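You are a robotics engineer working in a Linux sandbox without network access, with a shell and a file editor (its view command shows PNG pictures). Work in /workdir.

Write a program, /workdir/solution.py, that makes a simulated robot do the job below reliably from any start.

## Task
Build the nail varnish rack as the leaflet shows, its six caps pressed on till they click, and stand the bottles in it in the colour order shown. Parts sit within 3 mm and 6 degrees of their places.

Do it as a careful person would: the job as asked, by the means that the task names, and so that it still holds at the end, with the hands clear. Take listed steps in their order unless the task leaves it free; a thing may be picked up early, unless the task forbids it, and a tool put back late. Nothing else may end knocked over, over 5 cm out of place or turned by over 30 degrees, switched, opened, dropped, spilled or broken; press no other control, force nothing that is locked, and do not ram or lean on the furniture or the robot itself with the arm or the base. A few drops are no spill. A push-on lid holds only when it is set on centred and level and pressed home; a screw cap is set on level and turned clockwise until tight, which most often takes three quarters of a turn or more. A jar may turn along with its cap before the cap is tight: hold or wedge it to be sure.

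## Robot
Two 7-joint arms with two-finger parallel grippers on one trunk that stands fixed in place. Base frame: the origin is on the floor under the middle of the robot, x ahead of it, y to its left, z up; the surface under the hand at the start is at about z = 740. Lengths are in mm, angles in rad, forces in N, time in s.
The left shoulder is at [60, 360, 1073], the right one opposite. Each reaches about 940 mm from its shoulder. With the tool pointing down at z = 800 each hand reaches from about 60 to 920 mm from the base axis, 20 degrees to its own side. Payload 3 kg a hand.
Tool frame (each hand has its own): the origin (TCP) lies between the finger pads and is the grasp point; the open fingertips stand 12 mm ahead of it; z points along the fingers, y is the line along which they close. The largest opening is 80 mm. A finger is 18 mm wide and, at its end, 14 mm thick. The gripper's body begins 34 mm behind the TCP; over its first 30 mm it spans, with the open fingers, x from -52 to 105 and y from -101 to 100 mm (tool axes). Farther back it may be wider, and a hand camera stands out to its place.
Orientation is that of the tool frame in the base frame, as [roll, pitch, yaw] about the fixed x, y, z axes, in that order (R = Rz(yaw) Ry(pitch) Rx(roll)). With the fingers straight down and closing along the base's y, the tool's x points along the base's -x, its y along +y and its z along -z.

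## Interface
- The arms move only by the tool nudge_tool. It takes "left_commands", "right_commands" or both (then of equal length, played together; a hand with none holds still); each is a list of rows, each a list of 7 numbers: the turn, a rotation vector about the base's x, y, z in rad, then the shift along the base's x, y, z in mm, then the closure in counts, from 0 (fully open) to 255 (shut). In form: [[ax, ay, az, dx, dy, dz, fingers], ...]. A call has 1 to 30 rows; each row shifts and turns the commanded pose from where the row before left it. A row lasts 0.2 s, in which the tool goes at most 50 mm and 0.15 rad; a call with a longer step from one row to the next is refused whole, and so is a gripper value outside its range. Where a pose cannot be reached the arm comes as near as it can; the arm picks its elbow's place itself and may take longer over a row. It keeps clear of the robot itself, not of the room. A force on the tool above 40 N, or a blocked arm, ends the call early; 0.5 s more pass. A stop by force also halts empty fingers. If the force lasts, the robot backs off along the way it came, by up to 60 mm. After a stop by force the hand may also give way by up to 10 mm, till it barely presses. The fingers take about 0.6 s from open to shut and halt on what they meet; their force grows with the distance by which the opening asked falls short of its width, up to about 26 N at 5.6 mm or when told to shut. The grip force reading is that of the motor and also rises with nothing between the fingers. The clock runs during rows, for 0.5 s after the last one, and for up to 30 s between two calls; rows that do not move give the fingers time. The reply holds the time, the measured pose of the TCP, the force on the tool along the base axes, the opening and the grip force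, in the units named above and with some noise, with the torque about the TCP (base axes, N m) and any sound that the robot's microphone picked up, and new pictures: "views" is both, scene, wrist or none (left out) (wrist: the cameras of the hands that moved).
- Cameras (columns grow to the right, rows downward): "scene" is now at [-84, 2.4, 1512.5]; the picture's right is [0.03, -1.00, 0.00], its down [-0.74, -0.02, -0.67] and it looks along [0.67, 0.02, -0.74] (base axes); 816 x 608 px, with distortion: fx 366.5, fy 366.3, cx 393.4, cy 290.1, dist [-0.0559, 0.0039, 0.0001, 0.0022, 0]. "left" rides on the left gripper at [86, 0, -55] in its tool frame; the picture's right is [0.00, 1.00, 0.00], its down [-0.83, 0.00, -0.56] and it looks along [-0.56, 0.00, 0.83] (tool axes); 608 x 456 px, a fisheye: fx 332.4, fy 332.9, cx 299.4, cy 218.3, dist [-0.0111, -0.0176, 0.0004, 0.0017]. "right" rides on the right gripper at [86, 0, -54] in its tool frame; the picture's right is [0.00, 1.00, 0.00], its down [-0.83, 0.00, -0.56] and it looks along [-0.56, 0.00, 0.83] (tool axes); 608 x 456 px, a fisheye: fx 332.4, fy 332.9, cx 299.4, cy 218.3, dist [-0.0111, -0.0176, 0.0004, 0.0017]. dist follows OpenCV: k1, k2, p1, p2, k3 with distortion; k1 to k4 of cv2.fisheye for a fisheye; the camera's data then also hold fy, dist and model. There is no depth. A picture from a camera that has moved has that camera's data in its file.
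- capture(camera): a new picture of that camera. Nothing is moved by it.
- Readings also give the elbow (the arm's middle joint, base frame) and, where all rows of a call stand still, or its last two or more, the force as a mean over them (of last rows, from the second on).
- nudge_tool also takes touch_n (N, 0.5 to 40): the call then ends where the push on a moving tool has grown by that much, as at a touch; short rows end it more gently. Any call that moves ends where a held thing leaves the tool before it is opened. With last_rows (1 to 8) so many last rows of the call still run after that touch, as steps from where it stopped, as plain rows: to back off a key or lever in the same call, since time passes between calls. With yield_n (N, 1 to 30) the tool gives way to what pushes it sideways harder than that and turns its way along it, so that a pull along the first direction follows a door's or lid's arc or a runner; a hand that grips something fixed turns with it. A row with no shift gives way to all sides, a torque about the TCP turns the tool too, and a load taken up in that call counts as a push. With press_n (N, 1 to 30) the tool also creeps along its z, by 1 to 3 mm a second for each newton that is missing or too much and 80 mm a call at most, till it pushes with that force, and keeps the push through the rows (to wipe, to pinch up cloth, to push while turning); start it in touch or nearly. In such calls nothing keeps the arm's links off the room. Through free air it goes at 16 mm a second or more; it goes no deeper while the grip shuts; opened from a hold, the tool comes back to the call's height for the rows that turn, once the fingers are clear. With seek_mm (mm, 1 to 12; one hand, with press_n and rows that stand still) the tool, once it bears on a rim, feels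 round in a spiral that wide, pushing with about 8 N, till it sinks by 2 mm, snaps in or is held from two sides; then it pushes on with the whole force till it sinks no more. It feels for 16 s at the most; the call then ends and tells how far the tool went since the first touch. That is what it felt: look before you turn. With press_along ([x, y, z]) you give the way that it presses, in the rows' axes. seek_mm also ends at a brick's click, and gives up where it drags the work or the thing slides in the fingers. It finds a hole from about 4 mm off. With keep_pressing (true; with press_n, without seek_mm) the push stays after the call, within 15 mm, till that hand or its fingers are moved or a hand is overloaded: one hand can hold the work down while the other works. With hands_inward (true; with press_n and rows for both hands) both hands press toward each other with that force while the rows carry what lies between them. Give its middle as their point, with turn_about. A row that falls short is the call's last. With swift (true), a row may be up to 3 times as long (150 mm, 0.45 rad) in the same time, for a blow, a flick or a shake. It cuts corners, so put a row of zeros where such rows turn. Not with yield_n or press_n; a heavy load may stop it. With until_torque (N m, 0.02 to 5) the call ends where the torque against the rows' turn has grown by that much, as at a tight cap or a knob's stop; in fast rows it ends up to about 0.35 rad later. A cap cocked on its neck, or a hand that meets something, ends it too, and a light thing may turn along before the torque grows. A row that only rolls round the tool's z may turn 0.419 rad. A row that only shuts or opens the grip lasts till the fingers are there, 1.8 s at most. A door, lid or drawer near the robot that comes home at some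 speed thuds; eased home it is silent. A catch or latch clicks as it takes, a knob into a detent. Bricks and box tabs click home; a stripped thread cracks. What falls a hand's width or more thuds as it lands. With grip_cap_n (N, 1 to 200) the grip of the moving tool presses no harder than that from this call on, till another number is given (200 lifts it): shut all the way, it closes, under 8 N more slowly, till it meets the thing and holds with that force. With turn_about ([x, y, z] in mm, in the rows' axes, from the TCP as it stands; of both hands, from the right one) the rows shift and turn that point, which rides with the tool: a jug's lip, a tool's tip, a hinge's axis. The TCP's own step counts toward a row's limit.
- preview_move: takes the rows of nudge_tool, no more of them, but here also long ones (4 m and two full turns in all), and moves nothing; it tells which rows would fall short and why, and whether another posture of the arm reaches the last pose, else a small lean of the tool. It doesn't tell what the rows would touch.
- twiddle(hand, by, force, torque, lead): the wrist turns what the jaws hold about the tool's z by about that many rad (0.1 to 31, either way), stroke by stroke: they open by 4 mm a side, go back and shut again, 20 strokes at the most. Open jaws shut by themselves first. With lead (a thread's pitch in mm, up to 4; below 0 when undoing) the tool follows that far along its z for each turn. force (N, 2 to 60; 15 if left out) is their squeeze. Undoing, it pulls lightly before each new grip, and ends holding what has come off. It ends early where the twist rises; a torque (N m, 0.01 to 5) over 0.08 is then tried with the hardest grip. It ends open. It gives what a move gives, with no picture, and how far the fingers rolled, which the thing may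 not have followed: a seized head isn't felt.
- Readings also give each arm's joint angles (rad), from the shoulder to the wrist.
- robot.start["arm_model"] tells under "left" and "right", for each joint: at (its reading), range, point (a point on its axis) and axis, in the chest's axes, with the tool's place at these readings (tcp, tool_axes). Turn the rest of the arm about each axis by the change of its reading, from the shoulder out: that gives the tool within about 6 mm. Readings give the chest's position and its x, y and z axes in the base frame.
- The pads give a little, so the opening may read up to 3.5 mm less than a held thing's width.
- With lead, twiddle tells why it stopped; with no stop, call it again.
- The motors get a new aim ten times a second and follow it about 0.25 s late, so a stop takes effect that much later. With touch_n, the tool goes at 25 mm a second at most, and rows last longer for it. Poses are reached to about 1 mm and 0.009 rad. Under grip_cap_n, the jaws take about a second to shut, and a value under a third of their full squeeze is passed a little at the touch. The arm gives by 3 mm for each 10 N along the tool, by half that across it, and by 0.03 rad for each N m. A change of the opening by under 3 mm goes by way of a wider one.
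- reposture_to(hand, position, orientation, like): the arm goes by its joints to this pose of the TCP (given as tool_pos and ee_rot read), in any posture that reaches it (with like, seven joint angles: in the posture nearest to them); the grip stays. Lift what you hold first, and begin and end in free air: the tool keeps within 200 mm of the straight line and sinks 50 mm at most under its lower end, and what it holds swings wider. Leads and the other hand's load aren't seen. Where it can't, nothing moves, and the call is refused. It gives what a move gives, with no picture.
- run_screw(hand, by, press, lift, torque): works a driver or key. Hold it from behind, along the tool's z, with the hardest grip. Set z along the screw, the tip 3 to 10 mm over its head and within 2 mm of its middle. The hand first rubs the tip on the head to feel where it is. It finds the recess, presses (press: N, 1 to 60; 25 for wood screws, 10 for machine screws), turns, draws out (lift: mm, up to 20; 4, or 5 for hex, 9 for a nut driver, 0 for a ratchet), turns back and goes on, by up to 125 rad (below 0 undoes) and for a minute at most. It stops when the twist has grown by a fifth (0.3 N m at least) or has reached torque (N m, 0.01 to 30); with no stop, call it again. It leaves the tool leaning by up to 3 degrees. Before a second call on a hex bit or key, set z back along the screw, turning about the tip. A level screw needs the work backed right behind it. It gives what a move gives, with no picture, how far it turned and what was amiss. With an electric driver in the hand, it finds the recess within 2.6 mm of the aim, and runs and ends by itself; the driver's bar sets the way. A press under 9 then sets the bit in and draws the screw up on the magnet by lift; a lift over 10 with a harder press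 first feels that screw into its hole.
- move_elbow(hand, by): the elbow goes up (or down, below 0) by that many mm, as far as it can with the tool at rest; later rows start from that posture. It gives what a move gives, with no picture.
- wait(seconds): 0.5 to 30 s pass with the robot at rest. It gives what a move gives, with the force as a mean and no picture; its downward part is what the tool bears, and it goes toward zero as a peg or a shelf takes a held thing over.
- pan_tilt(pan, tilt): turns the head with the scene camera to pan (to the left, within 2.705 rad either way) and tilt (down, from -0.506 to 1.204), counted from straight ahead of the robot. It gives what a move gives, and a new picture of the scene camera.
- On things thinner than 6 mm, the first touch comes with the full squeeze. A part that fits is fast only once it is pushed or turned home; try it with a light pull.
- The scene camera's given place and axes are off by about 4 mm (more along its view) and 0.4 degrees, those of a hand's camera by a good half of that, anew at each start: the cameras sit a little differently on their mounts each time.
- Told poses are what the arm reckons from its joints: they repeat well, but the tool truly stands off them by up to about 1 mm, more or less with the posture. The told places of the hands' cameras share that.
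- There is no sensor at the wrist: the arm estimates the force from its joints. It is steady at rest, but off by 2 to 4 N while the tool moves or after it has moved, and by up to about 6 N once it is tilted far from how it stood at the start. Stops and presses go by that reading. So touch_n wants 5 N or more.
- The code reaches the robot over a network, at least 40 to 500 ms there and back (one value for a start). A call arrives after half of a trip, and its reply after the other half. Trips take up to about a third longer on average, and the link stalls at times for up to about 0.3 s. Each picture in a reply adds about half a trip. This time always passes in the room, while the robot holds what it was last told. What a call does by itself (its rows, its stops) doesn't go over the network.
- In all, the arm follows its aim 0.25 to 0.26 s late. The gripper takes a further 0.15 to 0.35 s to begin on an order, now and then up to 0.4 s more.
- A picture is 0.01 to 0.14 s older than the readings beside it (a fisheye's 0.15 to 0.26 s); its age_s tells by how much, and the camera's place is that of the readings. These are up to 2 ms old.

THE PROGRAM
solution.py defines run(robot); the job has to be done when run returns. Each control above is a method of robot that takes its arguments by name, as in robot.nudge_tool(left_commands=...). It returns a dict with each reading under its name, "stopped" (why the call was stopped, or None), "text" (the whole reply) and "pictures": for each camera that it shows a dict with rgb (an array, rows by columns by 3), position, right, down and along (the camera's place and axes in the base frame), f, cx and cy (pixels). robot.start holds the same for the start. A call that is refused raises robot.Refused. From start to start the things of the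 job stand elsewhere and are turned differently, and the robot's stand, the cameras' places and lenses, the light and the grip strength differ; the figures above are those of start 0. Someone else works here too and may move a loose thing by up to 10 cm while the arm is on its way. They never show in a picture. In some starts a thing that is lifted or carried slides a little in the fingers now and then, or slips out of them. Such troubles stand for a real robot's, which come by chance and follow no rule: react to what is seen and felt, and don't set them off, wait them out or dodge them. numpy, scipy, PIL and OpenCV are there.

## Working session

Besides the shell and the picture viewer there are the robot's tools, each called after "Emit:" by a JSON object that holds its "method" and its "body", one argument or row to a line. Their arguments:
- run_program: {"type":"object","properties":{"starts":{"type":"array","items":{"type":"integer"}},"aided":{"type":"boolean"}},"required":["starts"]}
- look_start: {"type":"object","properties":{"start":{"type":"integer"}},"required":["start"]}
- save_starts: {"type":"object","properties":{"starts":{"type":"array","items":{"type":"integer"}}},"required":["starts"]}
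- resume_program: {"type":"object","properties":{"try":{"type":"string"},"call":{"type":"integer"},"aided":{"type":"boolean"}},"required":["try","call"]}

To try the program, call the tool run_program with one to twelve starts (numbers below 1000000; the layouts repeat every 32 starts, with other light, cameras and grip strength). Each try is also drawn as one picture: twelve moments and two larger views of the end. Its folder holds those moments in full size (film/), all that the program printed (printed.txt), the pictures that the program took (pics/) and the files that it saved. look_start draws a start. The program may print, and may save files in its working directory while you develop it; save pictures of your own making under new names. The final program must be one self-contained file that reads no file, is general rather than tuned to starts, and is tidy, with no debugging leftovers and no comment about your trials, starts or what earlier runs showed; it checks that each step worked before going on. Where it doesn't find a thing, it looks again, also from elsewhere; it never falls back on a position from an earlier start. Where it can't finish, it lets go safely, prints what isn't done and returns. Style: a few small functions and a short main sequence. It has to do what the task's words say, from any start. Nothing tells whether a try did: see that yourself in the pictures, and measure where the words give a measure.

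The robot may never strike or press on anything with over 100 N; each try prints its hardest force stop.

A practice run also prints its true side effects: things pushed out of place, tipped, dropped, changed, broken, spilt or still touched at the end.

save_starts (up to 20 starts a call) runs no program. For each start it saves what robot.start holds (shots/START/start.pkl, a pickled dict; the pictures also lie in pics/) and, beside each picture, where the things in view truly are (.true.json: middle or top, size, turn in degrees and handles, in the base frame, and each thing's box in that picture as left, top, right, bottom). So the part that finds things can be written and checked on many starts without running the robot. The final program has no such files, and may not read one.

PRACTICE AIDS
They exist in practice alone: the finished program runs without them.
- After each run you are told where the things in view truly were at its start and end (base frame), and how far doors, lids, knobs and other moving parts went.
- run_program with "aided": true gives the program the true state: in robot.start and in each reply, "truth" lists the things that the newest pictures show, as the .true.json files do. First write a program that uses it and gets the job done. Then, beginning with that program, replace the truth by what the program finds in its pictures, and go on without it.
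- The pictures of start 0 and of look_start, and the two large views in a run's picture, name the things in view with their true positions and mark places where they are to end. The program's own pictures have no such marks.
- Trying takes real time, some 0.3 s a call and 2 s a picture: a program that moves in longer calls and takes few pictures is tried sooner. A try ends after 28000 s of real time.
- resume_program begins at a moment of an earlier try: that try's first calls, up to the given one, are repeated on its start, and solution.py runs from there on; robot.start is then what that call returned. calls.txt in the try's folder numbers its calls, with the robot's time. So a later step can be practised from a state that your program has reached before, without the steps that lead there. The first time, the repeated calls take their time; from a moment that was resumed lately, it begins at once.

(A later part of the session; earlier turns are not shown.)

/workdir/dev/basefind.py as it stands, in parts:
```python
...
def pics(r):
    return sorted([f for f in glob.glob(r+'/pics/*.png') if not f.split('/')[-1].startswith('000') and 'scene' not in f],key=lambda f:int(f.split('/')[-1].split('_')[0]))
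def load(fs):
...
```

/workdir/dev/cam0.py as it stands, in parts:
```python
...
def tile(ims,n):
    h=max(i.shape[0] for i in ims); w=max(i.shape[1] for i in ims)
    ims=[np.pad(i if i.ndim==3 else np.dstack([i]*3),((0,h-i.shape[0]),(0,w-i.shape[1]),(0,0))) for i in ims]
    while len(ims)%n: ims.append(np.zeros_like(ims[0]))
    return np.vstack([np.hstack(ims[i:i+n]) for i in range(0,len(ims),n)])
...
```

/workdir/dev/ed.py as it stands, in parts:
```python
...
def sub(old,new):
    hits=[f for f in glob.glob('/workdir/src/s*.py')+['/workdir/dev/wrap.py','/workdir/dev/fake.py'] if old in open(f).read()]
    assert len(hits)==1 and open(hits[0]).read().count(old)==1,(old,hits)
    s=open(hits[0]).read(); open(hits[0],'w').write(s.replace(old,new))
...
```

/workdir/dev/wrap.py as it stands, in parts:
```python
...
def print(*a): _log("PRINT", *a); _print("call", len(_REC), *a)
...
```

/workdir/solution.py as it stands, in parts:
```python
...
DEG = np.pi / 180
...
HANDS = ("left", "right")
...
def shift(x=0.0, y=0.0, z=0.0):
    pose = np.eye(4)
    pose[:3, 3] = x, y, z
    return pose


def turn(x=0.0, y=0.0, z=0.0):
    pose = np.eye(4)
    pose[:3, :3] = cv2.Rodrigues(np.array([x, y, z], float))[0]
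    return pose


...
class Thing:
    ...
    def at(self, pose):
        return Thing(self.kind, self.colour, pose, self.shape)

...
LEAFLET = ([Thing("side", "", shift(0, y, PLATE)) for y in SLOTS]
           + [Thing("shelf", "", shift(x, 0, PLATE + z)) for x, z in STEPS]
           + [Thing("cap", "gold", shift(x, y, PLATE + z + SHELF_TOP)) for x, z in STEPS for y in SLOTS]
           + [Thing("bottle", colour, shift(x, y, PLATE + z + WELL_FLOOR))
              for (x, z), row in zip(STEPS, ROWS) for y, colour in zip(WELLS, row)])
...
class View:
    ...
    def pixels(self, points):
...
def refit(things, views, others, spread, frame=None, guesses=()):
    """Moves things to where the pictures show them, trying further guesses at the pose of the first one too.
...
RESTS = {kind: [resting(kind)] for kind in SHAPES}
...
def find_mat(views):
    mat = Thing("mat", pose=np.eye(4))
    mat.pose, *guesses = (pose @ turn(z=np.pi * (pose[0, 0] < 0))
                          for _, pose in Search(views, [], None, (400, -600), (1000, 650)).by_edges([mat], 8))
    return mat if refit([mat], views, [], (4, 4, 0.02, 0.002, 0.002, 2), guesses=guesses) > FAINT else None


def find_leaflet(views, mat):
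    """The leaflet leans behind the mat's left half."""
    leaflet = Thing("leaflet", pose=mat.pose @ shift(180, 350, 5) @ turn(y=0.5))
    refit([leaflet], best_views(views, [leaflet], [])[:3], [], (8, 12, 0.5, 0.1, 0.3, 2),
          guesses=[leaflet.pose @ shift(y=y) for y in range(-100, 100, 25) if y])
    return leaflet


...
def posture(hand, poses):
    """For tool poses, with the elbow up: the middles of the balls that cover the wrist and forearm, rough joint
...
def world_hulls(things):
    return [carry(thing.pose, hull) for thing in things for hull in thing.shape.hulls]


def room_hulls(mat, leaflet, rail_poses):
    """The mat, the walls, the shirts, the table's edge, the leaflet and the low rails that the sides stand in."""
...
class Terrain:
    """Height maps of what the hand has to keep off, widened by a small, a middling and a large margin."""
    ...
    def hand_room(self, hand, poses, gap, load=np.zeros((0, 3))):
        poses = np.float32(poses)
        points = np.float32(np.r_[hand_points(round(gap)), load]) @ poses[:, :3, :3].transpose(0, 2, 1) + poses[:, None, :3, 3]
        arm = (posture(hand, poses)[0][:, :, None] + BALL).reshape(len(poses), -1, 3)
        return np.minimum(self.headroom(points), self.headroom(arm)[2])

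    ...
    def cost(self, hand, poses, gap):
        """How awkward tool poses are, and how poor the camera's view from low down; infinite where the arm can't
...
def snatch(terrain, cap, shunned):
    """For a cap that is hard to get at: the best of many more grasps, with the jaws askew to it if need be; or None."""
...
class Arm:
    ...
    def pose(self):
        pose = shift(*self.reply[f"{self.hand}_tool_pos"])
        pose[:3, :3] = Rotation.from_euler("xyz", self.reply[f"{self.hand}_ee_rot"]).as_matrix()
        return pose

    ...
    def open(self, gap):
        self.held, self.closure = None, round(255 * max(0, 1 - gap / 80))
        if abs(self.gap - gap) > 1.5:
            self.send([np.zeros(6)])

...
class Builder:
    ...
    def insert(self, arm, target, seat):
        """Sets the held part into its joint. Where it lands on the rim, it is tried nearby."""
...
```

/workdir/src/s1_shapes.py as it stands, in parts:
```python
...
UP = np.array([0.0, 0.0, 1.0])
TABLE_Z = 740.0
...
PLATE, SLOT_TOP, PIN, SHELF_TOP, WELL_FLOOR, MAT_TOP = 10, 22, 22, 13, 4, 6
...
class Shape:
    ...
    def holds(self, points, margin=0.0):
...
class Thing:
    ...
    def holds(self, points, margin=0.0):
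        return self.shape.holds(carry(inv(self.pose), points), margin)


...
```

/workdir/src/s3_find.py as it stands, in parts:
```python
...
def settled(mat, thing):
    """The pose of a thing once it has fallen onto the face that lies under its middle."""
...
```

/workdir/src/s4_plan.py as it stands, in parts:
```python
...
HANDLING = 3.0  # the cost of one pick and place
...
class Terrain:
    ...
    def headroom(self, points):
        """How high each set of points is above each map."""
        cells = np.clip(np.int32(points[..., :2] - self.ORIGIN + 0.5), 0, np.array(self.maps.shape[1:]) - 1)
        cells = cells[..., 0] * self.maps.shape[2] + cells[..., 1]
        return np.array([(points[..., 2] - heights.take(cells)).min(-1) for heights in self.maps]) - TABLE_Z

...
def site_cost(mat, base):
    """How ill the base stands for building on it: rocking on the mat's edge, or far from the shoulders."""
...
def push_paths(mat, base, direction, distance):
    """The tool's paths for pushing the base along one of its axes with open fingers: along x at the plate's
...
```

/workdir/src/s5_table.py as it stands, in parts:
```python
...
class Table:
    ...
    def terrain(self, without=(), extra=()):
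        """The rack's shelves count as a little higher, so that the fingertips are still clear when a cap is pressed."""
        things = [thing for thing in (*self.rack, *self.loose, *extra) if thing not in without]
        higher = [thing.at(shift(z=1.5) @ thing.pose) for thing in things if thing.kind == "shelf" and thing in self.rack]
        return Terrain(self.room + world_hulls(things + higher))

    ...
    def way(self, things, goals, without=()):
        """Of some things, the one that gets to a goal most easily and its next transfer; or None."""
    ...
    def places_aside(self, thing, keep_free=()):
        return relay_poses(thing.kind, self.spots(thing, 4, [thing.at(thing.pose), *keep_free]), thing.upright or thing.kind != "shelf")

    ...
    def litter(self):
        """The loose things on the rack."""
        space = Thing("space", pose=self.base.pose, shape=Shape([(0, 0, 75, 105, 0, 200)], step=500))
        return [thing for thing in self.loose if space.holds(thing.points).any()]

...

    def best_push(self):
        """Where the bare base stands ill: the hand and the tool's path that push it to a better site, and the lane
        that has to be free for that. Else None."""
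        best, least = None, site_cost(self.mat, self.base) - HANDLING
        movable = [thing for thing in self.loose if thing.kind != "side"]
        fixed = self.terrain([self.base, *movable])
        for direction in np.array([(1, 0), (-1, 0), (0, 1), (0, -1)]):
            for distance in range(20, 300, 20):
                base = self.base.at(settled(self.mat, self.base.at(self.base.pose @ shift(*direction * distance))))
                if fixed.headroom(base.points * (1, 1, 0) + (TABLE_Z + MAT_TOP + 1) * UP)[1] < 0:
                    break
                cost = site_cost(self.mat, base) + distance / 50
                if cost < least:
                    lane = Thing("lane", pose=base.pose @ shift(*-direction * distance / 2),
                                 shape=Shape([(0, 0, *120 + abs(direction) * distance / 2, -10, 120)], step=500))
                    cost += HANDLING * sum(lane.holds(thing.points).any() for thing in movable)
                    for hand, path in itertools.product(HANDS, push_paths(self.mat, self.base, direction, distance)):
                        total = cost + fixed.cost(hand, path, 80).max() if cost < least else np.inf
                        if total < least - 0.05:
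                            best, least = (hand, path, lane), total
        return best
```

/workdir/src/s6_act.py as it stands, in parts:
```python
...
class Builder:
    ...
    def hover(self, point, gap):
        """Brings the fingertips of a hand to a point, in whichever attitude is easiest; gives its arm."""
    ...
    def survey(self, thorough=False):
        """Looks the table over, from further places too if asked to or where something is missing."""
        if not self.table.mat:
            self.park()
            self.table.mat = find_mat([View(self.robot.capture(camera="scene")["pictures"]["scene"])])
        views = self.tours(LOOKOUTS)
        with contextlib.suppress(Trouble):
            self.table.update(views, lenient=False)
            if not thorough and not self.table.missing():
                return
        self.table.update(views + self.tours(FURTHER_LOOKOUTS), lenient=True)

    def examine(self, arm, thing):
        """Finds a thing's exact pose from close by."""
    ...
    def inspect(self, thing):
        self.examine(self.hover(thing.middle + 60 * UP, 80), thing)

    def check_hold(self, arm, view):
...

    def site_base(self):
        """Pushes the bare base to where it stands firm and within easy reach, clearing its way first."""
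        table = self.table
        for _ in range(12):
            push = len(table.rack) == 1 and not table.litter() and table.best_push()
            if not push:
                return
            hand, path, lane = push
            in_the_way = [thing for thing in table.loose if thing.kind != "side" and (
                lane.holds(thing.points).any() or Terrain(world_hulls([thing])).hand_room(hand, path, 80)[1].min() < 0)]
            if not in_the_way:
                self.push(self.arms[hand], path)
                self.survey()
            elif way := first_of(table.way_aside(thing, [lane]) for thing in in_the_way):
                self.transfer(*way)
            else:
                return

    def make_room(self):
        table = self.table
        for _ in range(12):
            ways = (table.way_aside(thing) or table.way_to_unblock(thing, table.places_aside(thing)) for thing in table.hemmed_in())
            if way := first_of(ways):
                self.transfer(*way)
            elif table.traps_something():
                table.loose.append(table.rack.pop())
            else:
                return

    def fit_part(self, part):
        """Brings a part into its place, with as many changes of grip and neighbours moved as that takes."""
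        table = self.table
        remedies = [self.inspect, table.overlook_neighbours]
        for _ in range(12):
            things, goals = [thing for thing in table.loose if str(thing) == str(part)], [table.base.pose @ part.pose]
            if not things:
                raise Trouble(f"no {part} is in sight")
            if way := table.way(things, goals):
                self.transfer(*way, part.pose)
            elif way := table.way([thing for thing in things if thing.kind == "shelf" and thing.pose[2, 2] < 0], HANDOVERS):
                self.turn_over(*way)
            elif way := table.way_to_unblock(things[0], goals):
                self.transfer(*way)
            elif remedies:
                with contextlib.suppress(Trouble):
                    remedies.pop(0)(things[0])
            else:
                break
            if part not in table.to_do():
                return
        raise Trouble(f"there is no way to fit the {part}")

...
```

```bash
cd /workdir && pkill -f dev/measure.py; sleep 0.5; pkill -f dev/measure.py; cat /tmp/measure_032.txt; cat > /tmp/r297.py <<'EOF'
import sys,pickle,time; sys.path.insert(0,'dev')
from basefind import *
fs=pics('runs/032_start297')
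ix={int(f.split('/')[-1].split('_')[0]):i for i,f in enumerate(fs)}
views=load(fs[:8])
mat=find_mat(views); leaflet=find_leaflet(views,mat)
print(mat.pose[:3,3],leaflet.pose.round(2))
close=load(fs[:4]+[fs[ix[557]],fs[ix[427]],fs[ix[519]]])[4:]
# triangulate
px=[(303,291),(175,162),(409,116)]
from scipy.optimize import least_squares
r=least_squares(lambda p:np.concatenate([v.pixels(p)-q for v,q in zip(close,px)]),[890,180,747]); print(r.x,r.fun)
pickle.dump((mat.pose,leaflet.pose,r.x),open('/tmp/s297.pkl','wb'))
cap=Thing('cap','gold',pose=shift(*r.x)) if True else None
print(RESTS['cap'][0].round(2), len(RESTS['cap']))
best=None
for k,rest in enumerate(RESTS['cap']):
  for yaw in range(0,360,45):
    c=Thing('cap','gold',pose=shift(r.x[0],r.x[1],740)@turn(z=yaw*DEG)@rest)
    c.pose=shift(*(r.x-c.middle)[:2])@c.pose
    sh=refit([c],close,[],(2,2,.1,.05,.05,15))
    if best is None or sh>best[0]: best=(sh,c.pose)
print(best)
pickle.dump((mat.pose,leaflet.pose,best[1]),open('/tmp/s297.pkl','wb'))
EOF
grep -n "class Thing" -A14 solution.py; time python3 /tmp/r297.py
```

```text
300 views 4 share 0.41 worst red bottle 2.4 [ 2.4  0.6 -0.2] | side [ 0.5 -0.1] shelf [1.  0.1] bottle [0.9 0.3] | cap z [-0.3 -0.3  0.2  0.   0.1  0.3]
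301 views 4 share 0.40 worst side 1.9 [ 1.8 -0.6 -0.1] | side [ 1.1 -0.4] shelf [ 0.7 -0.6] bottle [0.3 0. ] | cap z [-0.4 -0.   0.   0.2  0.4  0.1]
302 views 4 share 0.49 worst white bottle 0.9 [0.9 0.  0.1] | side [0.7 0. ] shelf [-0.3 -0.2] bottle [ 0.2 -0. ] | cap z [-0.2 -0.2  0.1  0.3  0.2  0.3]
303 views 4 share 0.44 worst side 1.7 [ 1.7 -0.1 -0.1] | side [1.1 0. ] shelf [0.9 0.7] bottle [0.6 0.1] | cap z [ 0.2 -0.2  0.2  0.1  0.1  0.2]
185:class Thing:
186-    kind: str
187-    colour: str = ""
188-    pose: np.ndarray = None
189-    shape: Shape = None
190-    seat: np.ndarray = None  # its pose on the base, once it is a part of the rack
191-    views: list = field(default_factory=list)  # the last pictures that show it where it is
192-
193-    def __post_init__(self):
194-        self.shape = self.shape or SHAPES[self.kind]
195-
196-    def __str__(self):
197-        return f"{self.colour} {self.kind}".strip()
198-
199-    def at(self, pose):
[669.45219237 119.7964099  739.99442898] [[ 8.7000e-01 -2.0000e-02  4.9000e-01  8.4735e+02]
 [ 2.0000e-02  1.0000e+00  1.0000e-02  4.4979e+02]
 [-4.9000e-01  0.0000e+00  8.7000e-01  7.4511e+02]
 [ 0.0000e+00  0.0000e+00  0.0000e+00  1.0000e+00]]
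[917.33306295 173.47624841 748.44084927] [ 0.4342551  -0.2916533   0.16250932  0.65933825  0.61667368 -0.72026154]
[[1. 0. 0. 0.]
 [0. 1. 0. 0.]
 [0. 0. 1. 0.]
 [0. 0. 0. 1.]] 3
(np.float64(0.6876366237048004), array([[-8.72762364e-05, -5.70413635e-02,  9.98371812e-01,
         9.10910145e+02],
       [-1.10705592e-06,  9.98371816e-01,  5.70413636e-02,
         1.73845564e+02],
       [-9.99999996e-01,  3.87310211e-06, -8.71972826e-05,
         7.48099274e+02],
       [ 0.00000000e+00,  0.00000000e+00,  0.00000000e+00,
         1.00000000e+00]]))
real	0m22.180s
user	0m35.920s
sys	0m0.671s
```

```bash
cd /workdir && sed -n '770,815p' solution.py | cut -c1-170; grep -n "^def hand_shape" -A22 solution.py | cut -c1-170; grep -n "^def hand_points" -A8 solution.py; grep -n "def best_snatch" src/*.py; cat > /tmp/q297.py <<'EOF'
import sys,pickle,time; sys.path.insert(0,'dev')
from basefind import *
mp,lp,cp=pickle.load(open('/tmp/s297.pkl','rb'))
mat=Thing('mat',pose=mp); leaf=Thing('leaflet',pose=lp); cap=Thing('cap','gold',pose=cp)
base=Thing('base',pose=shift(689,125,746))
T=Terrain(room_hulls(mat,leaf,[])+world_hulls([base]+[p.at(base.pose@p.pose) for p in LEAFLET[:11]]))
print(snatch(T,cap,[]))
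grid=np.array(list(itertools.product(range(0,360,10),range(-52,41,4),(0,),(0,),(9,12))))
for hand in HANDS:
  for off in (0,-14,14,-27,27):
    tools=np.tile(shift(*cap.middle),(len(grid),1,1)); tools[:,:3,:3]=Rotation.from_euler('ZYX',grid[:,:3]+(0,180,0),degrees=True).as_matrix()
    tools[:,:3,3]+=off*tools[:,:3,1]-grid[:,4:5]*tools[:,:3,2]
    c=np.maximum(T.cost(hand,tools,26),T.cost(hand,tools,26+2*abs(off)))
    k=c.argmin(); print(hand,off,np.isfinite(c).sum(),c[k].round(1),grid[k])
EOF
time python3 /tmp/q297.py
```

```text
def find_leaflet(views, mat):
    """The leaflet leans behind the mat's left half."""
    leaflet = Thing("leaflet", pose=mat.pose @ shift(180, 350, 5) @ turn(y=0.5))
    refit([leaflet], best_views(views, [leaflet], [])[:3], [], (8, 12, 0.5, 0.1, 0.3, 2),
          guesses=[leaflet.pose @ shift(y=y) for y in range(-100, 100, 25) if y])
    return leaflet


# ---------------------------------------------------------------- planning

SHOULDERS = {"left": np.array([60.0, 360, 1073]), "right": np.array([60.0, -360, 1073])}
UPPER_ARM, FOREARM = 326.6, 392.8
PARKS = {hand: shift(380, SHOULDERS[hand][1], 1080) @ DOWN for hand in HANDS}
PLAY = 12  # by how much the jaws open wider than what they take
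HANDLING = 3.0  # the cost of one pick and place


def corner(a, b, opposite):
    return np.arccos(np.minimum((a ** 2 + b ** 2 - opposite ** 2) / (2 * a * b), 1))


def posture(hand, poses):
    """For tool poses, with the elbow up: the middles of the balls that cover the wrist and forearm, rough joint
    angles (counted as on the right arm), and the strain on the arm, which is infinite where it can't reach."""
    shoulder, x, z = SHOULDERS[hand], poses[:, :3, 0], poses[:, :3, 2]
    flange = poses[:, :3, 3] - 207 * z
    forearm, square = unit((flange - shoulder) * (1, 1, 0)), 1
    for _ in range(3):
        axis = unit(np.cross(z, forearm))
        link = np.cross(axis, z)
        wrist = flange - 88 * link
        stretch, out = norm(wrist - shoulder, axis=1), unit((wrist - shoulder) * (1, 1, 0))
        drop = np.arcsin((shoulder - wrist)[:, 2] / stretch)
        slope = (drop + corner(stretch, FOREARM, UPPER_ARM))[:, None]
        forearm = out * np.cos(slope - 0.15) - UP * np.sin(slope - 0.15)
        square = np.minimum(square, (axis * np.cross(out, UP)).sum(1))
    to_elbow = UP * np.sin(slope) - out * np.cos(slope)
    balls = np.stack([flange + 55 * z, flange, wrist - 70 * axis, wrist, wrist + 70 * axis,
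                      wrist + 100 * to_elbow, wrist + 200 * to_elbow], 1)
    to_other_hand = norm(balls[..., :2] - PARKS[hand][:2, 3] * (1, -1), axis=-1).min(1)
    easy = -np.sign(shoulder[1]) * np.pi / 4
    roll = wrap(np.arctan2((x * axis).sum(1), -(x * link).sum(1)), easy)
    lean, twist = drop - corner(stretch, UPPER_ARM, FOREARM) + 1.315, -np.sign(axis[:, 2]) * np.arccos(square.clip(-1, 1))
    joints = np.c_[np.arctan2(out[:, 1], out[:, 0]), lean, 0 * lean, slope[:, 0] - lean + 1.782, twist,
177:def hand_shape(gap):
178-    """The fingers and the palm, in the tool frame."""
179-    fingers = [(0, side * (gap / 2 + thick / 2), wide, thick / 2, foot, top) for side in (1, -1)
180-               for wide, thick, foot, top in ((9, 14, -8, 12.2), (10, 20, -16, -8), (10.5, 26.5, -34, -16))]
181-    return Shape(fingers + [(0, 0, 24, 102, -50, -34), (0, 0, 31, 102, -100, -50)], step=50)
182-
183-
184-@dataclass(eq=False)
185-class Thing:
186-    kind: str
187-    colour: str = ""
188-    pose: np.ndarray = None
189-    shape: Shape = None
190-    seat: np.ndarray = None  # its pose on the base, once it is a part of the rack
191-    views: list = field(default_factory=list)  # the last pictures that show it where it is
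192-
193-    def __post_init__(self):
194-        self.shape = self.shape or SHAPES[self.kind]
195-
196-    def __str__(self):
197-        return f"{self.colour} {self.kind}".strip()
198-
199-    def at(self, pose):
823:def hand_points(gap):
824-    """Points on the surface of the hand, of its camera and of what stands out at its back."""
825-    extras = Shape([(79, 0, 20, 23, -90, -44), (83, 0, 24, 23, -90, -56), (-42, 0, 10, 100, -56, -42)], step=50)
826-    points = []
827-    for low, high in hand_shape(gap).boxes + extras.boxes:
828-        box = np.array(list(itertools.product(*(np.linspace(a, b, int((b - a) / 8) + 2) for a, b in zip(low, high)))))
829-        points.append(box[((box == low) & (1, 1, 0) | (box == high)).any(1)])
830-    return np.float32(np.vstack(points))
831-
src/s4_plan.py:206:def best_snatch(terrain, hand, cap, choices, shunned):
None
left 0 0 inf [  0 -52   0   0   9]
left -14 0 inf [  0 -52   0   0   9]
left 14 0 inf [  0 -52   0   0   9]
left -27 0 inf [  0 -52   0   0   9]
left 27 0 inf [  0 -52   0   0   9]
right 0 0 inf [  0 -52   0   0   9]
right -14 0 inf [  0 -52   0   0   9]
right 14 0 inf [  0 -52   0   0   9]
right -27 0 inf [  0 -52   0   0   9]
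right 27 0 inf [  0 -52   0   0   9]
real	0m6.902s
user	0m5.952s
sys	0m0.474s
```

```bash
cd /workdir && sed -n '815,822p' solution.py | cut -c1-170; cat >> /tmp/q297.py <<'EOF'
print('----')
rng=np.random.default_rng(0)
def score(hand,ch,gap=80):
    tools=np.tile(shift(*cap.middle),(len(ch),1,1)); tools[:,:3,:3]=Rotation.from_euler('ZYX',ch[:,:3]+(0,180,0),degrees=True).as_matrix()
    tools[:,:3,3]+=ch[:,3:4]*tools[:,:3,0]+ch[:,5:6]*tools[:,:3,1]-ch[:,4:5]*tools[:,:3,2]
    reach=np.isfinite(posture(hand,tools)[2]); room=np.full(len(ch),-999.)
    if reach.any(): room[reach]=np.minimum(T.hand_room(hand,tools[reach],gap)[0],T.hand_room(hand,tools[reach],20)[0])
    return reach,room
for off in (0,15,30):
  for hand in HANDS:
    n=20000
    ch=np.c_[rng.uniform(0,360,n),rng.uniform(-55,45,n),rng.uniform(-8,8,n),rng.uniform(-5,5,n),rng.uniform(9,15,n),rng.choice([-off,off],n)]
    reach,room=score(hand,ch,20+2*off)
    k=np.argsort(-room)[:3]; print(hand,off,reach.sum(),room[k].round(1),ch[k].round())
EOF
sed -i 's/^for hand in HANDS:$/for hand in ():/; s/^print(snatch.*//' /tmp/q297.py; time python3 /tmp/q297.py
```

```text
    joints = np.c_[np.arctan2(out[:, 1], out[:, 0]), lean, 0 * lean, slope[:, 0] - lean + 1.782, twist,
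                   np.arccos((z * forearm).sum(1).clip(-1, 1)) - 0.362, -roll]
    strains = np.array([ramp(stretch, 685, 718), ramp(stretch, 712, 718), ramp(stretch, 320, 300), ramp(square, 0.7, 0.3),
                        ramp(abs(roll - easy), 2.3, 2.65), ramp(to_other_hand, 330, 210)])
    return balls, joints, np.where(strains.max(0) < 1, 1.5 * strains.sum(0) + 0.03 * roll ** 2, np.inf)


@functools.cache
----
left 0 1365 [-38.4 -39.5 -39.8] [[205.  32.  -7.  -4.  12.   0.]
 [ 19. -32.   5.   1.  14.   0.]
 [209.  33.  -6.  -4.  13.   0.]]
right 0 0 [-999. -999. -999.] [[327.  -9.  -5.   5.  14.   0.]
 [106.  38.  -7.   3.  14.   0.]
 [222.  39.   3.  -1.   9.   0.]]
left 15 1512 [-25.3 -27.6 -28.2] [[200.  30.  -0.   1.  14. -15.]
 [ 36. -29.   8.  -2.  14.  15.]
 [ 35. -30.   6.   3.  15.  15.]]
right 15 0 [-999. -999. -999.] [[312. -37.   7.   2.  10.  15.]
 [150.  -5.   2.   3.  12. -15.]
 [206. -22.  -3.  -3.  13. -15.]]
left 30 1647 [-27.9 -31.3 -37.5] [[ 47. -29.   5.   1.  12.  30.]
 [ 42. -32.   2.   3.  14.  30.]
 [ 45. -26.   8.   5.  12.  30.]]
right 30 0 [-999. -999. -999.] [[196. -38.  -8.  -5.   9. -30.]
 [123. -46.   0.  -3.  15. -30.]
 [338.  15.  -0.   1.  15. -30.]]
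real	0m4.695s
user	0m4.162s
sys	0m0.472s
```

```bash
cd /workdir && cat > /tmp/q2.py <<'EOF'
exec(open('/tmp/q297.py').read().split("for off in (0,15,30)")[0])
hulls=room_hulls(mat,leaf,[]); rack=world_hulls([base]+[p.at(base.pose@p.pose) for p in LEAFLET[:11]])
for name,H in (('all',hulls+rack),('no rack',hulls),('no leaflet',hulls[:-75]+rack)):
  T=Terrain(H)
  for off,gap in ((0,20),(15,50),(30,80)):
    n=12000; hand='left'
    ch=np.c_[rng.uniform(0,360,n),rng.uniform(-55,45,n),rng.uniform(-8,8,n),rng.uniform(-5,5,n),rng.uniform(9,15,n),rng.choice([-off,off],n)]
    for it in range(6):
        reach,room=score(hand,ch,gap); k=np.argsort(-room)[:10]; top=ch[k]; r=room[k]
        ch=np.vstack([top,np.repeat(top,60,0)+rng.normal(0,(5,3,3,1.5,1,0),(600,6))]); ch[:,3]=ch[:,3].clip(-6,6); ch[:,4]=ch[:,4].clip(8,16)
    print(name,off,r[0].round(1),top[0].round())
EOF
time python3 /tmp/q2.py
```

```text
----
all 0 -19.0 [207.  27. -10.  -6.  15.   0.]
all 15 -9.3 [ 57. -17.  17.   2.  16.  15.]
all 30 -5.4 [ 53. -20.  10.   2.  16.  30.]
no rack 0 8.9 [205.  41.   0.   6.  16.   0.]
no rack 15 9.4 [211.  36.  -0.   6.  16. -15.]
no rack 30 4.1 [226.  44.  -0.  -1.  16. -30.]
no leaflet 0 -10.0 [345. -25.   5.   6.  16.   0.]
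no leaflet 15 0.5 [306. -28.  -3.   6.  16. -15.]
no leaflet 30 6.4 [303. -28.   0.   2.  16. -30.]
real	0m14.680s
user	0m12.631s
sys	0m0.649s
```

```bash
cd /workdir && grep -n "^def site_cost" -A45 solution.py | cut -c1-170; grep -n "def find_rack" -A14 solution.py | cut -c1-170; cat dev/ed.py; cat build.sh; sed -n '395,440p' runs/032_start297/calls.txt | tr '\n' ';'
```

```text
1016:def site_cost(mat, base):
1017-    """How ill the base stands for building on it: rocking on the mat's edge, or far from the shoulders."""
1018-    seats = carry(base.pose, np.array([part.pose[:3, 3] for part in LEAFLET]))
1019-    inside, outside = ((abs(carry(inv(mat.pose), points)) - mat.shape.high)[:, :2].max(1)
1020-                       for points in (0.7 * seats + 0.3 * base.middle, base.points))
1021-    reach = np.min([norm((seats - shoulder)[:, :2], axis=1) for shoulder in SHOULDERS.values()], axis=0).max()
1022-    return 25 * ramp(max(-inside.max(), outside.min()), 15, -15) + 0.3 * max(reach - 800, 0)
1023-
1024-
1025-def push_paths(mat, base, direction, distance):
1026-    """The tool's paths for pushing the base along one of its axes with open fingers: along x at the plate's
1027-    trailing edge, along y at the wall of the leading slot."""
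1028-    wall, lift = (79, 17) if direction[1] else (-80, 2)
1029-    frame = shift(*base.middle[:2]) @ turn(z=heading(base.pose) + np.arctan2(direction[1], direction[0]))
1030-    for aside, spin, tilt in itertools.product((0, 20, -20), (0, 180), (0, 15, -15, 30, -30)):
1031-        tool = turn(z=spin * DEG) @ DOWN @ turn(y=tilt * DEG)
1032-        tips = carry(tool, np.array(list(itertools.product((-9, 9), (-54, 54), (-2, 12.2)))))
1033-        spots = [frame @ shift(wall - 12 - tips[:, 0].max() + ahead, aside) for ahead in range(0, distance + 11, 10)]
1034-        yield np.array([shift(z=ground([mat], carry(spot, tips[:, None] + 15 * RING)).max() + lift - tips[:, 2].min()) @ spot @ tool
1035-                        for spot in spots])
1036-
1037-
1038-def sweep(hand, start, goal, step):
1039-    """Tool poses on the straight way from start to goal, rolling the way that the wrist can."""
1040-    ends = []
1041-    for pose, roll in zip((start, goal), -posture(hand, np.array([start, goal]))[1][:, 6]):
1042-        lean = unit(np.cross(pose[:3, 2], UP)) * np.arccos(min(-pose[2, 2], 1))
1043-        x, y, _ = pose[:3, 3] - SHOULDERS[hand]
1044-        ends.append(np.r_[pose[:3, 3], lean, wrap(heading(turn(*-lean) @ pose @ DOWN), np.arctan2(y, x) + roll)])
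1045-    way = ends[1] - ends[0]
1046-    count = int(max(norm(way[:3]) / step, (3 * norm(way[3:6]) + abs(way[6])) / 0.14)) + 1
1047-    return [shift(*at[:3]) @ turn(*at[3:6]) @ turn(z=at[6]) @ DOWN for at in np.linspace(*ends, count + 1)[1:]]
1048-
1049-
1050-def raised(pose, z):
1051-    return shift(z=max(0, z - pose[2, 3])) @ pose
1052-
1053-
1054-def route(terrain, hand, start, goal, gap, load):
1055-    """The bends of the lowest clear way from above the start to above the goal."""
1056-    routes = []
1057-    for detour in (0, 80, 160):
1058-        bends = [shift(*detour * unit((np.array([450, 0, 0]) - pose[:3, 3]) * (1, 1, 0))) @ pose for pose in (start, goal) if detour]
1059-        bends = [start, *bends, goal]
1060-        poses = np.array([start] + [pose for a, b in zip(bends, bends[1:]) for pose in sweep(hand, a, b, 12)])
1061-        z = (poses[:, 2, 3] - terrain.hand_room(hand, poses, gap, load)[2]).max() + 25
691:    def find_rack(self, rack):
692-        """Moves the base, with what is built on it, to where it is seen, on the mat or off it; tells whether it is."""
693-        guesses = [shift(z=TABLE_Z + z - pose[2, 3]) @ pose
694-                   for _, pose in self.by_edges([part.at(part.seat) for part in rack], 4) for z in (0, MAT_TOP)]
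695-        base, *_ = moved = [part.at(part.pose) for part in rack]
696-        refit(moved, self.views, self.known, (3, 3, 3, 1, 1, 4), guesses=guesses)
697-        if len(rack) == 1:
698-            base.pose = base.pose @ turn(z=np.pi * (base.pose[:3, 0] @ rack[0].pose[:3, 0] < 0))
699-        seen = locate(moved, self.views, self.known, self.mat) > FOUND
700-        for part in rack if seen else []:
701-            part.pose = base.pose @ part.seat
702-        return seen
703-
704-
705-class SpaceSearch(Search):
import glob
def sub(old,new):
    hits=[f for f in glob.glob('/workdir/src/s*.py')+['/workdir/dev/wrap.py','/workdir/dev/fake.py'] if old in open(f).read()]
    assert len(hits)==1 and open(hits[0]).read().count(old)==1,(old,hits)
    s=open(hits[0]).read(); open(hits[0],'w').write(s.replace(old,new))
def between(a,b,new):
    hits=[f for f in glob.glob('/workdir/src/s*.py') if a in open(f).read()]
    assert len(hits)==1,(a,hits)
    s=open(hits[0]).read(); i=s.index(a); j=s.index(b,i) if b else len(s); open(hits[0],'w').write(s[:i]+new+s[j:])
#!/bin/bash
# ./build.sh -> dev build (with logging); ./build.sh final -> clean build
cd /workdir
python3 - "$1" <<'P'
import glob,sys
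s="\n\n\n".join(open(f).read().strip("\n") for f in sorted(glob.glob('src/s*.py')))+"\n"
if sys.argv[1]=='final': s="".join(l for l in s.splitlines(True) if '# DEV' not in l)
else: s='import os; os.environ["OPENBLAS_NUM_THREADS"]="1"\n'+s+open('dev/wrap.py').read()
open('solution.py','w').write(s); compile(s,'solution.py','exec'); print(s.count("\n"),'lines')
P
395 868.3 s nudge_tool;396 871.4 s nudge_tool;397 872.6 s nudge_tool;398 873.7 s nudge_tool;399 874.9 s nudge_tool;400 876.9 s nudge_tool;401 879.0 s nudge_tool;402 879.5 s capture;403 900.2 s nudge_tool;404 902.3 s nudge_tool;405 904.9 s reposture_to;406 907.4 s reposture_to;407 908.9 s reposture_to;408 911.2 s nudge_tool;409 911.7 s capture;410 913.6 s reposture_to;411 915.4 s reposture_to;412 915.8 s capture;413 917.9 s reposture_to;414 919.7 s reposture_to;415 920.2 s capture;416 922.1 s reposture_to;417 923.5 s reposture_to;418 924.0 s capture;419 926.4 s reposture_to;420 928.5 s reposture_to;421 930.5 s reposture_to;422 932.2 s nudge_tool;423 932.6 s capture;424 935.4 s reposture_to;425 936.9 s reposture_to;426 937.3 s capture;427 939.3 s reposture_to;428 941.2 s reposture_to;429 941.7 s capture;430 944.4 s reposture_to;431 946.0 s reposture_to;432 946.5 s capture;433 978.9 s reposture_to;434 981.0 s reposture_to;435 983.0 s reposture_to;436 983.5 s capture;437 985.4 s reposture_to;438 987.1 s reposture_to;439 987.5 s capture;440 989.6 s reposture_to;
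```

```bash
cd /workdir && cat > /tmp/e10.py <<'EOF'
import sys; sys.path.insert(0,'dev')
from ed import *
sub('''    def best_push(self):
        """Where the bare base stands ill: the hand and the tool's path that push it to a better site, and the lane
        that has to be free for that. Else None."""
        best, least = None, site_cost(self.mat, self.base) - HANDLING
''','''    def blocks(self, base, way):
        """Tells whether the rack, with its base in some place, would keep the hand from the start of a way."""
        thing, transfer = way
        rack = Terrain(world_hulls([part.at(base.pose @ part.seat) for part in self.rack]))
        return rack.hand_room(transfer.hand, (thing.pose @ transfer.grasp)[None], 80)[2, 0] < 15

    def best_push(self, wanted):
        """Where the rack stands ill or blocks a wanted way: the hand and the tool's path that push it to a better site,
        and the lane that has to be free for that. Else None."""
        def rating(base):
            return site_cost(self.mat, base) + (100 if wanted and self.blocks(base, wanted) else 0)

        best, least = None, rating(self.base) - HANDLING
''')
sub("        fixed = self.terrain([self.base, *movable])\n","        fixed, frame = self.terrain([*self.rack, *movable]), Terrain(world_hulls(self.rack[1:]))\n")
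sub("cost = site_cost(self.mat, base) + distance / 50","cost = rating(base) + distance / 50")
sub("if total < least - 0.05:","if total < least - 0.05 and frame.hand_room(hand, path[:2], 80)[0].min() > 0:")
sub('''    def site_base(self):
        """Pushes the bare base to where it stands firm and within easy reach, clearing its way first."""
''','''    def site_base(self, wanted=None):
        """Pushes the bare base to where it stands firm and within easy reach, or the rack out of a wanted way.
        The lane for that is cleared first."""
''')
sub("push = len(table.rack) == 1 and not table.litter() and table.best_push()","push = (wanted or len(table.rack) == 1) and not table.litter() and table.best_push(wanted)")
sub('''            elif remedies:
                with contextlib.suppress(Trouble):
                    remedies.pop(0)(things[0])
''','''            elif remedies:
                remedies.pop(0)(things[0])
''')
sub("remedies = [self.inspect, table.overlook_neighbours]","remedies = [self.inspect, self.push_rack_off, table.overlook_neighbours]")
sub('''        self.examine(self.hover(thing.middle + 60 * UP, 80), thing)
''','''        with contextlib.suppress(Trouble):
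            self.examine(self.hover(thing.middle + 60 * UP, 80), thing)
''')
sub('''    def make_room(self):
''','''    def push_rack_off(self, thing):
        if way := self.table.way([thing], self.table.places_aside(thing), self.table.rack):
            self.site_base(way)

    def make_room(self):
''')
EOF
grep -n "self.inspect\|\.inspect(" src/*.py dev/wrap.py; python3 /tmp/e10.py && cat dev/wrap.py | cut -c1-200; cat > /tmp/q3.py <<'EOF'
import sys,pickle,time; sys.path.insert(0,'dev')
from basefind import *
mp,lp,cp=pickle.load(open('/tmp/s297.pkl','rb'))
T=Table(); T.mat=Thing('mat',pose=mp); T.leaflet=Thing('leaflet',pose=lp); cap=Thing('cap','gold',pose=cp)
T.base.pose=shift(689,125,746)
for p in LEAFLET[:10]:
    t=p.at(T.base.pose@p.pose); t.seat=p.pose; T.rack.append(t)
T.room=room_hulls(T.mat,T.leaflet,[shift(688,-28,746),shift(688,-74,746)])
B={'red':(413,108,740),'orange':(797,-117,746),'yellow':(472,66,740),'green':(418,-89,740),'teal':(571,-327,740),'blue':(828,-313,740),'purple':(898,-216,740),'pink':(535,59,746),'white':(369,10,740)}
T.loose=[cap]+[Thing('bottle',c,shift(*p)) for c,p in B.items()]
t=time.time(); way=T.way([cap],T.places_aside(cap),T.rack); print(way and (way[1].hand,way[1].cost,way[1].target is None,(cap.pose@way[1].grasp).round(2)),time.time()-t)
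t=time.time(); push=T.best_push(way); print(time.time()-t)
hand,path,lane=push; print(hand,path[0].round(2),path[-1][:3,3],[str(b) for b in T.loose if lane.holds(b.points).any()])
print(Terrain(world_hulls(T.rack[1:])).hand_room(hand,path[:2],80))
d=shift(*(path[-1]-path[1])[:2,3])
for p in T.rack: p.pose=d@p.pose
w=T.way([cap],[T.base.pose@LEAFLET[10].pose]); print(w and (w[1].hand,w[1].cost,w[1].target is None,w[1].grasp[:3,3])); print(T.best_push(way))
EOF
python3 /tmp/q3.py
```

```text
src/s6_act.py:435:        remedies = [self.inspect, table.overlook_neighbours]


# ================= dev harness
import pickle as _pk, sys as _sys, time as _time, traceback as _tb
np.set_printoptions(precision=1, suppress=True, linewidth=200)
_LOG = []; _REC = []; _run = run; _BENCH = []; _STATES = {}
def _vec(T): return np.r_[T[:3, 3], Rotation.from_matrix(T[:3, :3]).as_rotvec() / DEG]
def _f(a): return "[" + " ".join("%.1f" % x for x in a) + "]"
def _log(*a): _LOG.append("%d " % len(_REC) + " ".join(map(str, a)))
_print = print
def print(*a): _log("PRINT", *a); _print("call", len(_REC), *a)
_refit = refit
def _truth():
    for _, _, r in _REC[::-1][:1]:
        t = r.get("truth")
        if t: return t["things"] if isinstance(t, dict) else t
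    return []
def _err(t):
    c = [q for q in _truth() if t.kind in q["name"] and (t.kind != "bottle" or t.colour in q["name"])]
    if not c: return ""
    q = min(c, key=lambda q: norm(q["centre"] - t.middle))
    if t.kind == "cap" and norm(q["centre"] - t.middle) > 25: return ""
    return "ERR %s T%.0f%s" % (_f(t.middle - q["centre"]), q["tilt"], "" if t.colour else " yaw %+.1f" % ((heading(t.pose) / DEG - q["yaw"]) % 180 - 90))
def _tilt(t): return np.arccos(np.clip(t.pose[2, 2], -1, 1)) / DEG
def refit(things, views, others, spread, frame=None, guesses=()):
    t = things[0]; before = t.pose; m0 = t.middle; share = t.share = _refit(things, views, others, spread, frame, guesses)
    who = _sys._getframe(1).f_code.co_name
    if who == "refit_resting": who = _sys._getframe(2).f_code.co_name
    if who not in ("locate", "find_leaflet"):
        R = frame[:3, :3] if frame is not None else np.eye(3)
        _log("  fit", who, t, len(things), "share %.2f" % share, _f((t.middle - m0) @ R), _f(rotation_between(before, t.pose) @ R / DEG), "at", _f(t.pose[:3, 3]), "T%.0f" % _tilt(t), _err(t))
    return share
def _trace(cls, name, before=None, after=None):
    old = getattr(cls, name)
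    def new(self, *a, **k):
        if before: _log(name, before(self, *a, **k))
        r = old(self, *a, **k)
        if after: _log("  " + name, after(self, r, *a, **k))
        return r
    setattr(cls, name, new)
def _tool(T): return "%s tilt %.0f yaw %.0f" % (_f(T[:3, 3]), np.arcsin(-T[2, 0]) / DEG, heading(T @ DOWN) / DEG)
def _things(ts): return "; ".join("%s %s%s %.2f" % (t.colour or t.kind, ",".join("%.0f" % x for x in t.middle), " T%.0f" % _tilt(t) if _tilt(t) > 1.5 else "", getattr(t, "share", 0)) for t in ts)
def _snap(t):
    if t.leaflet: _STATES[len(_REC)] = ([(x.kind, x.colour, x.pose, x.seat) for x in t.known], t.room, list(t.shunned))
    return ""
_trace(Builder, "transfer", lambda s, t, tr, seat=None: _snap(s.table) + "%s %s %s cost %.1f w%d %s -> %s" % (t, tr.hand, "SEAT" if seat is not None and tr.final else "relay" if seat is not None else 
_trace(Builder, "turn_over", lambda s, t, tr: _snap(s.table) + "%s final %s cost %.1f %s -> %s" % (tr.hand, tr.final, tr.cost, _tool(t.pose @ tr.grasp), _tool(tr.target @ tr.grasp)))
_trace(Builder, "hover", lambda s, p, g: _f(p), lambda s, arm, *a: arm.hand + " " + _tool(arm.pose))
_trace(Builder, "push", lambda s, arm, path: "%s %s -> %s" % (arm.hand, _tool(path[0]), _tool(path[-1])))
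_trace(Arm, "lower", None, lambda arm, r, target, *a: "short %.1f off %s F %s gap %.1f" % (r, _f((arm.held.pose - target)[:2, 3]), _f(arm.reply[arm.hand + "_contact_force"]), arm.gap))
_trace(Builder, "build", lambda s, **k: _BENCH.append(s) or "")
_trace(Table, "update", lambda s, v, **k: _snap(s) + "%d views" % len(v), lambda s, r, *a, **k: "rack %d missing %s: " % (len(s.rack), list(s.missing().elements())) + _things([s.base] + s.loose))
_DROPS = None; _FROM = 0.1; _STOP = None
if _STOP: _fit_part = Builder.fit_part; Builder.fit_part = lambda b, p: _fit_part(b, p) if p.kind != _STOP else 1 / 0
if _DROPS:
    _swing = Arm.swing; _seen = collections.Counter(); _plan = {}
    def _dropping(arm, goal):
        t = arm.held
        if not _plan:
            rnd = np.random.default_rng(int(abs(sum(arm.robot.start["left_tool_pos"])) * 10))
            _plan.update({k: (rnd.integers(1, n + 1), rnd.uniform(_FROM, 1)) for k, n in _DROPS.items()})
        if t and apart(arm.pose, goal)[0] > 40:
            _seen[t.kind] += 1
            if t.kind in _plan and _seen[t.kind] == _plan[t.kind][0]:
                way = sweep(arm.hand, arm.pose, goal, 10); _swing(arm, way[int(_plan[t.kind][1] * len(way))]); _log("DROP", t, _tool(arm.pose))
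                arm.open(arm.gap + 10); raise Trouble("TEST drop " + str(t))
        _swing(arm, goal)
    Arm.swing = _dropping
class _Robot:
    def __init__(self, robot): self.r = robot; self.start = robot.start; self.Refused = robot.Refused
    def __getattr__(self, name):
        def call(**k):
            try: r = getattr(self.r, name)(**k)
            except self.Refused as e: _log("REFUSED", name, k.get("position"), str(e)[:200]); raise
            _REC.append((name, k, {**r, "pictures": {c: {**p, "rgb": None} for c, p in (r.get("pictures") or {}).items()}}))
            odd = [l[:150] for l in r["text"].split("\n") if not l.startswith(("left_", "right_", "chest", "head", "time", "left joints", "right joints")) and l.strip()]
            odd = [l for l in odd if not l.startswith("stops so far")]
            odd = ["touch" if "changed by as much as was asked" in l else l for l in odd]
            if odd and name != "capture": _log("    >", *odd)
            return r
        return call
def run(robot):
    t0 = _time.time()
    try: _run(_Robot(robot))
    except ZeroDivisionError: print("TEST END")
    except Exception: print(_tb.format_exc()[-900:])
    if getattr(robot, "replay", 0) != 1:
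        _snap(_BENCH[0].table)
        _pk.dump(({**robot.start, "pictures": {}}, _REC), open("rec.pkl", "wb")); open("log.txt", "w").write("\n".join(_LOG) + "\n"); _pk.dump(_STATES, open("states.pkl", "wb"))
    _print("real %.0f" % (_time.time() - t0), "cpu %.0f" % _time.process_time())
_locate = locate
def locate(things, *a):
    things[0].share = _locate(things, *a); return things[0].share
('left', np.float64(6.8994659759639685), True, array([[ 6.3000e-01,  3.8000e-01,  6.8000e-01,  9.1099e+02],
       [ 2.6000e-01, -9.3000e-01,  2.8000e-01,  1.7139e+02],
       [ 7.3000e-01, -0.0000e+00, -6.8000e-01,  7.5594e+02],
       [ 0.0000e+00,  0.0000e+00,  0.0000e+00,  1.0000e+00]])) 5.0611042976379395
0.6212773323059082
Traceback (most recent call last):
  File "/tmp/q3.py", line 13, in <module>
    hand,path,lane=push; print(hand,path[0].round(2),path[-1][:3,3],[str(b) for b in T.loose if lane.holds(b.points).any()])
    ^^^^^^^^^^^^^^
TypeError: cannot unpack non-iterable NoneType object
```

```bash
cd /workdir && cat > /tmp/q4.py <<'EOF'
exec(open('/tmp/q3.py').read().split("t=time.time(); push=")[0])
fixed,frame=T.terrain([*T.rack,*T.loose]),Terrain(world_hulls(T.rack[1:]))
for direction in np.array([(1,0),(-1,0),(0,1),(0,-1)]):
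  for distance in range(20,300,40):
    base=T.base.at(settled(T.mat,T.base.at(T.base.pose@shift(*direction*distance))))
    if fixed.headroom(base.points*(1,1,0)+(TABLE_Z+MAT_TOP+1)*UP)[1]<0: print(direction,distance,'blocked'); break
    rack=Terrain(world_hulls([p.at(base.pose@p.seat) for p in T.rack]))
    opts=[(fixed.cost(h,p,80).max(),frame.hand_room(h,p[:2],80)[:,:].min(1)) for h,p in itertools.product(HANDS,push_paths(T.mat,T.base,direction,distance))]
    opts=[(round(c,1),r.round()) for c,r in opts if np.isfinite(c)]
    print(direction,distance,round(site_cost(T.mat,base),1),rack.hand_room('left',(cap.pose@way[1].grasp)[None],80).ravel().round(),len(opts),sorted(opts,key=lambda o:-o[1][1])[:3])
EOF
python3 /tmp/q4.py
```

```text
('left', np.float64(6.8994659759639685), True, array([[ 6.3000e-01,  3.8000e-01,  6.8000e-01,  9.1099e+02],
       [ 2.6000e-01, -9.3000e-01,  2.8000e-01,  1.7139e+02],
       [ 7.3000e-01, -0.0000e+00, -6.8000e-01,  7.5594e+02],
       [ 0.0000e+00,  0.0000e+00,  0.0000e+00,  1.0000e+00]])) 5.58203387260437
[1 0] 20 0.0 [-70. -70. -70.] 48 [(np.float64(2.7), array([8., 8., 8.])), (np.float64(1.9), array([8., 8., 8.])), (np.float64(2.9), array([8., 8., 8.]))]
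[1 0] 60 0.9 [-104. -104. -109.] 42 [(np.float64(2.7), array([8., 8., 8.])), (np.float64(1.9), array([8., 8., 8.])), (np.float64(2.9), array([8., 8., 8.]))]
[1 0] 100 blocked
[-1  0] 20 0.0 [-87. -87. -87.] 18 [(np.float64(0.1), array([-57., -57., -57.])), (np.float64(0.4), array([-57., -57., -57.])), (np.float64(0.0), array([-57., -57., -57.]))]
[-1  0] 60 0.0 [-87. -87. -87.] 18 [(np.float64(0.1), array([-57., -57., -57.])), (np.float64(0.4), array([-57., -57., -57.])), (np.float64(0.0), array([-57., -57., -57.]))]
[-1  0] 100 0.0 [-79. -79. -79.] 18 [(np.float64(0.1), array([-57., -57., -57.])), (np.float64(0.4), array([-57., -57., -57.])), (np.float64(0.0), array([-57., -57., -57.]))]
[-1  0] 140 14.7 [-9. -9. -9.] 18 [(np.float64(0.1), array([-57., -57., -57.])), (np.float64(0.4), array([-57., -57., -57.])), (np.float64(0.0), array([-57., -57., -57.]))]
[-1  0] 180 25.0 [1. 1. 1.] 12 [(np.float64(0.1), array([-57., -57., -57.])), (np.float64(0.4), array([-57., -57., -57.])), (np.float64(0.0), array([-57., -57., -57.]))]
[-1  0] 220 25.0 [1. 1. 1.] 12 [(np.float64(0.1), array([-57., -57., -57.])), (np.float64(0.4), array([-57., -57., -57.])), (np.float64(0.0), array([-57., -57., -57.]))]
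[-1  0] 260 3.9 [1. 1. 1.] 12 [(np.float64(0.1), array([-57., -57., -57.])), (np.float64(0.4), array([-57., -57., -57.])), (np.float64(0.0), array([-57., -57., -57.]))]
[0 1] 20 0.0 [-83. -83. -83.] 26 [(np.float64(1.6), array([ -88.,  -88., -102.])), (np.float64(0.6), array([-88., -88., -96.])), (np.float64(1.0), array([-88., -88., -90.]))]
[0 1] 60 0.0 [-83. -83. -83.] 24 [(np.float64(1.6), array([ -88.,  -88., -102.])), (np.float64(0.6), array([-88., -88., -96.])), (np.float64(1.0), array([-88., -88., -90.]))]
[0 1] 100 0.0 [-83. -83. -83.] 24 [(np.float64(1.6), array([ -88.,  -88., -102.])), (np.float64(0.6), array([-88., -88., -96.])), (np.float64(1.0), array([-88., -88., -90.]))]
[0 1] 140 0.0 [-67. -67. -67.] 24 [(np.float64(1.6), array([ -88.,  -88., -102.])), (np.float64(0.6), array([-88., -88., -96.])), (np.float64(1.0), array([-88., -88., -90.]))]
[0 1] 180 0.0 [-35. -35. -35.] 24 [(np.float64(1.6), array([ -88.,  -88., -102.])), (np.float64(0.6), array([-88., -88., -96.])), (np.float64(1.0), array([-88., -88., -90.]))]
[0 1] 220 0.0 [1. 1. 1.] 24 [(np.float64(1.6), array([ -88.,  -88., -102.])), (np.float64(0.6), array([-88., -88., -96.])), (np.float64(1.0), array([-88., -88., -90.]))]
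[0 1] 260 0.0 [1. 1. 1.] 24 [(np.float64(1.6), array([ -88.,  -88., -102.])), (np.float64(0.6), array([-88., -88., -96.])), (np.float64(1.0), array([-88., -88., -90.]))]
[ 0 -1] 20 0.0 [-83. -83. -83.] 35 [(np.float64(0.0), array([-88., -88., -97.])), (np.float64(0.3), array([-88., -88., -88.])), (np.float64(0.6), array([-88., -88., -92.]))]
[ 0 -1] 60 blocked
```

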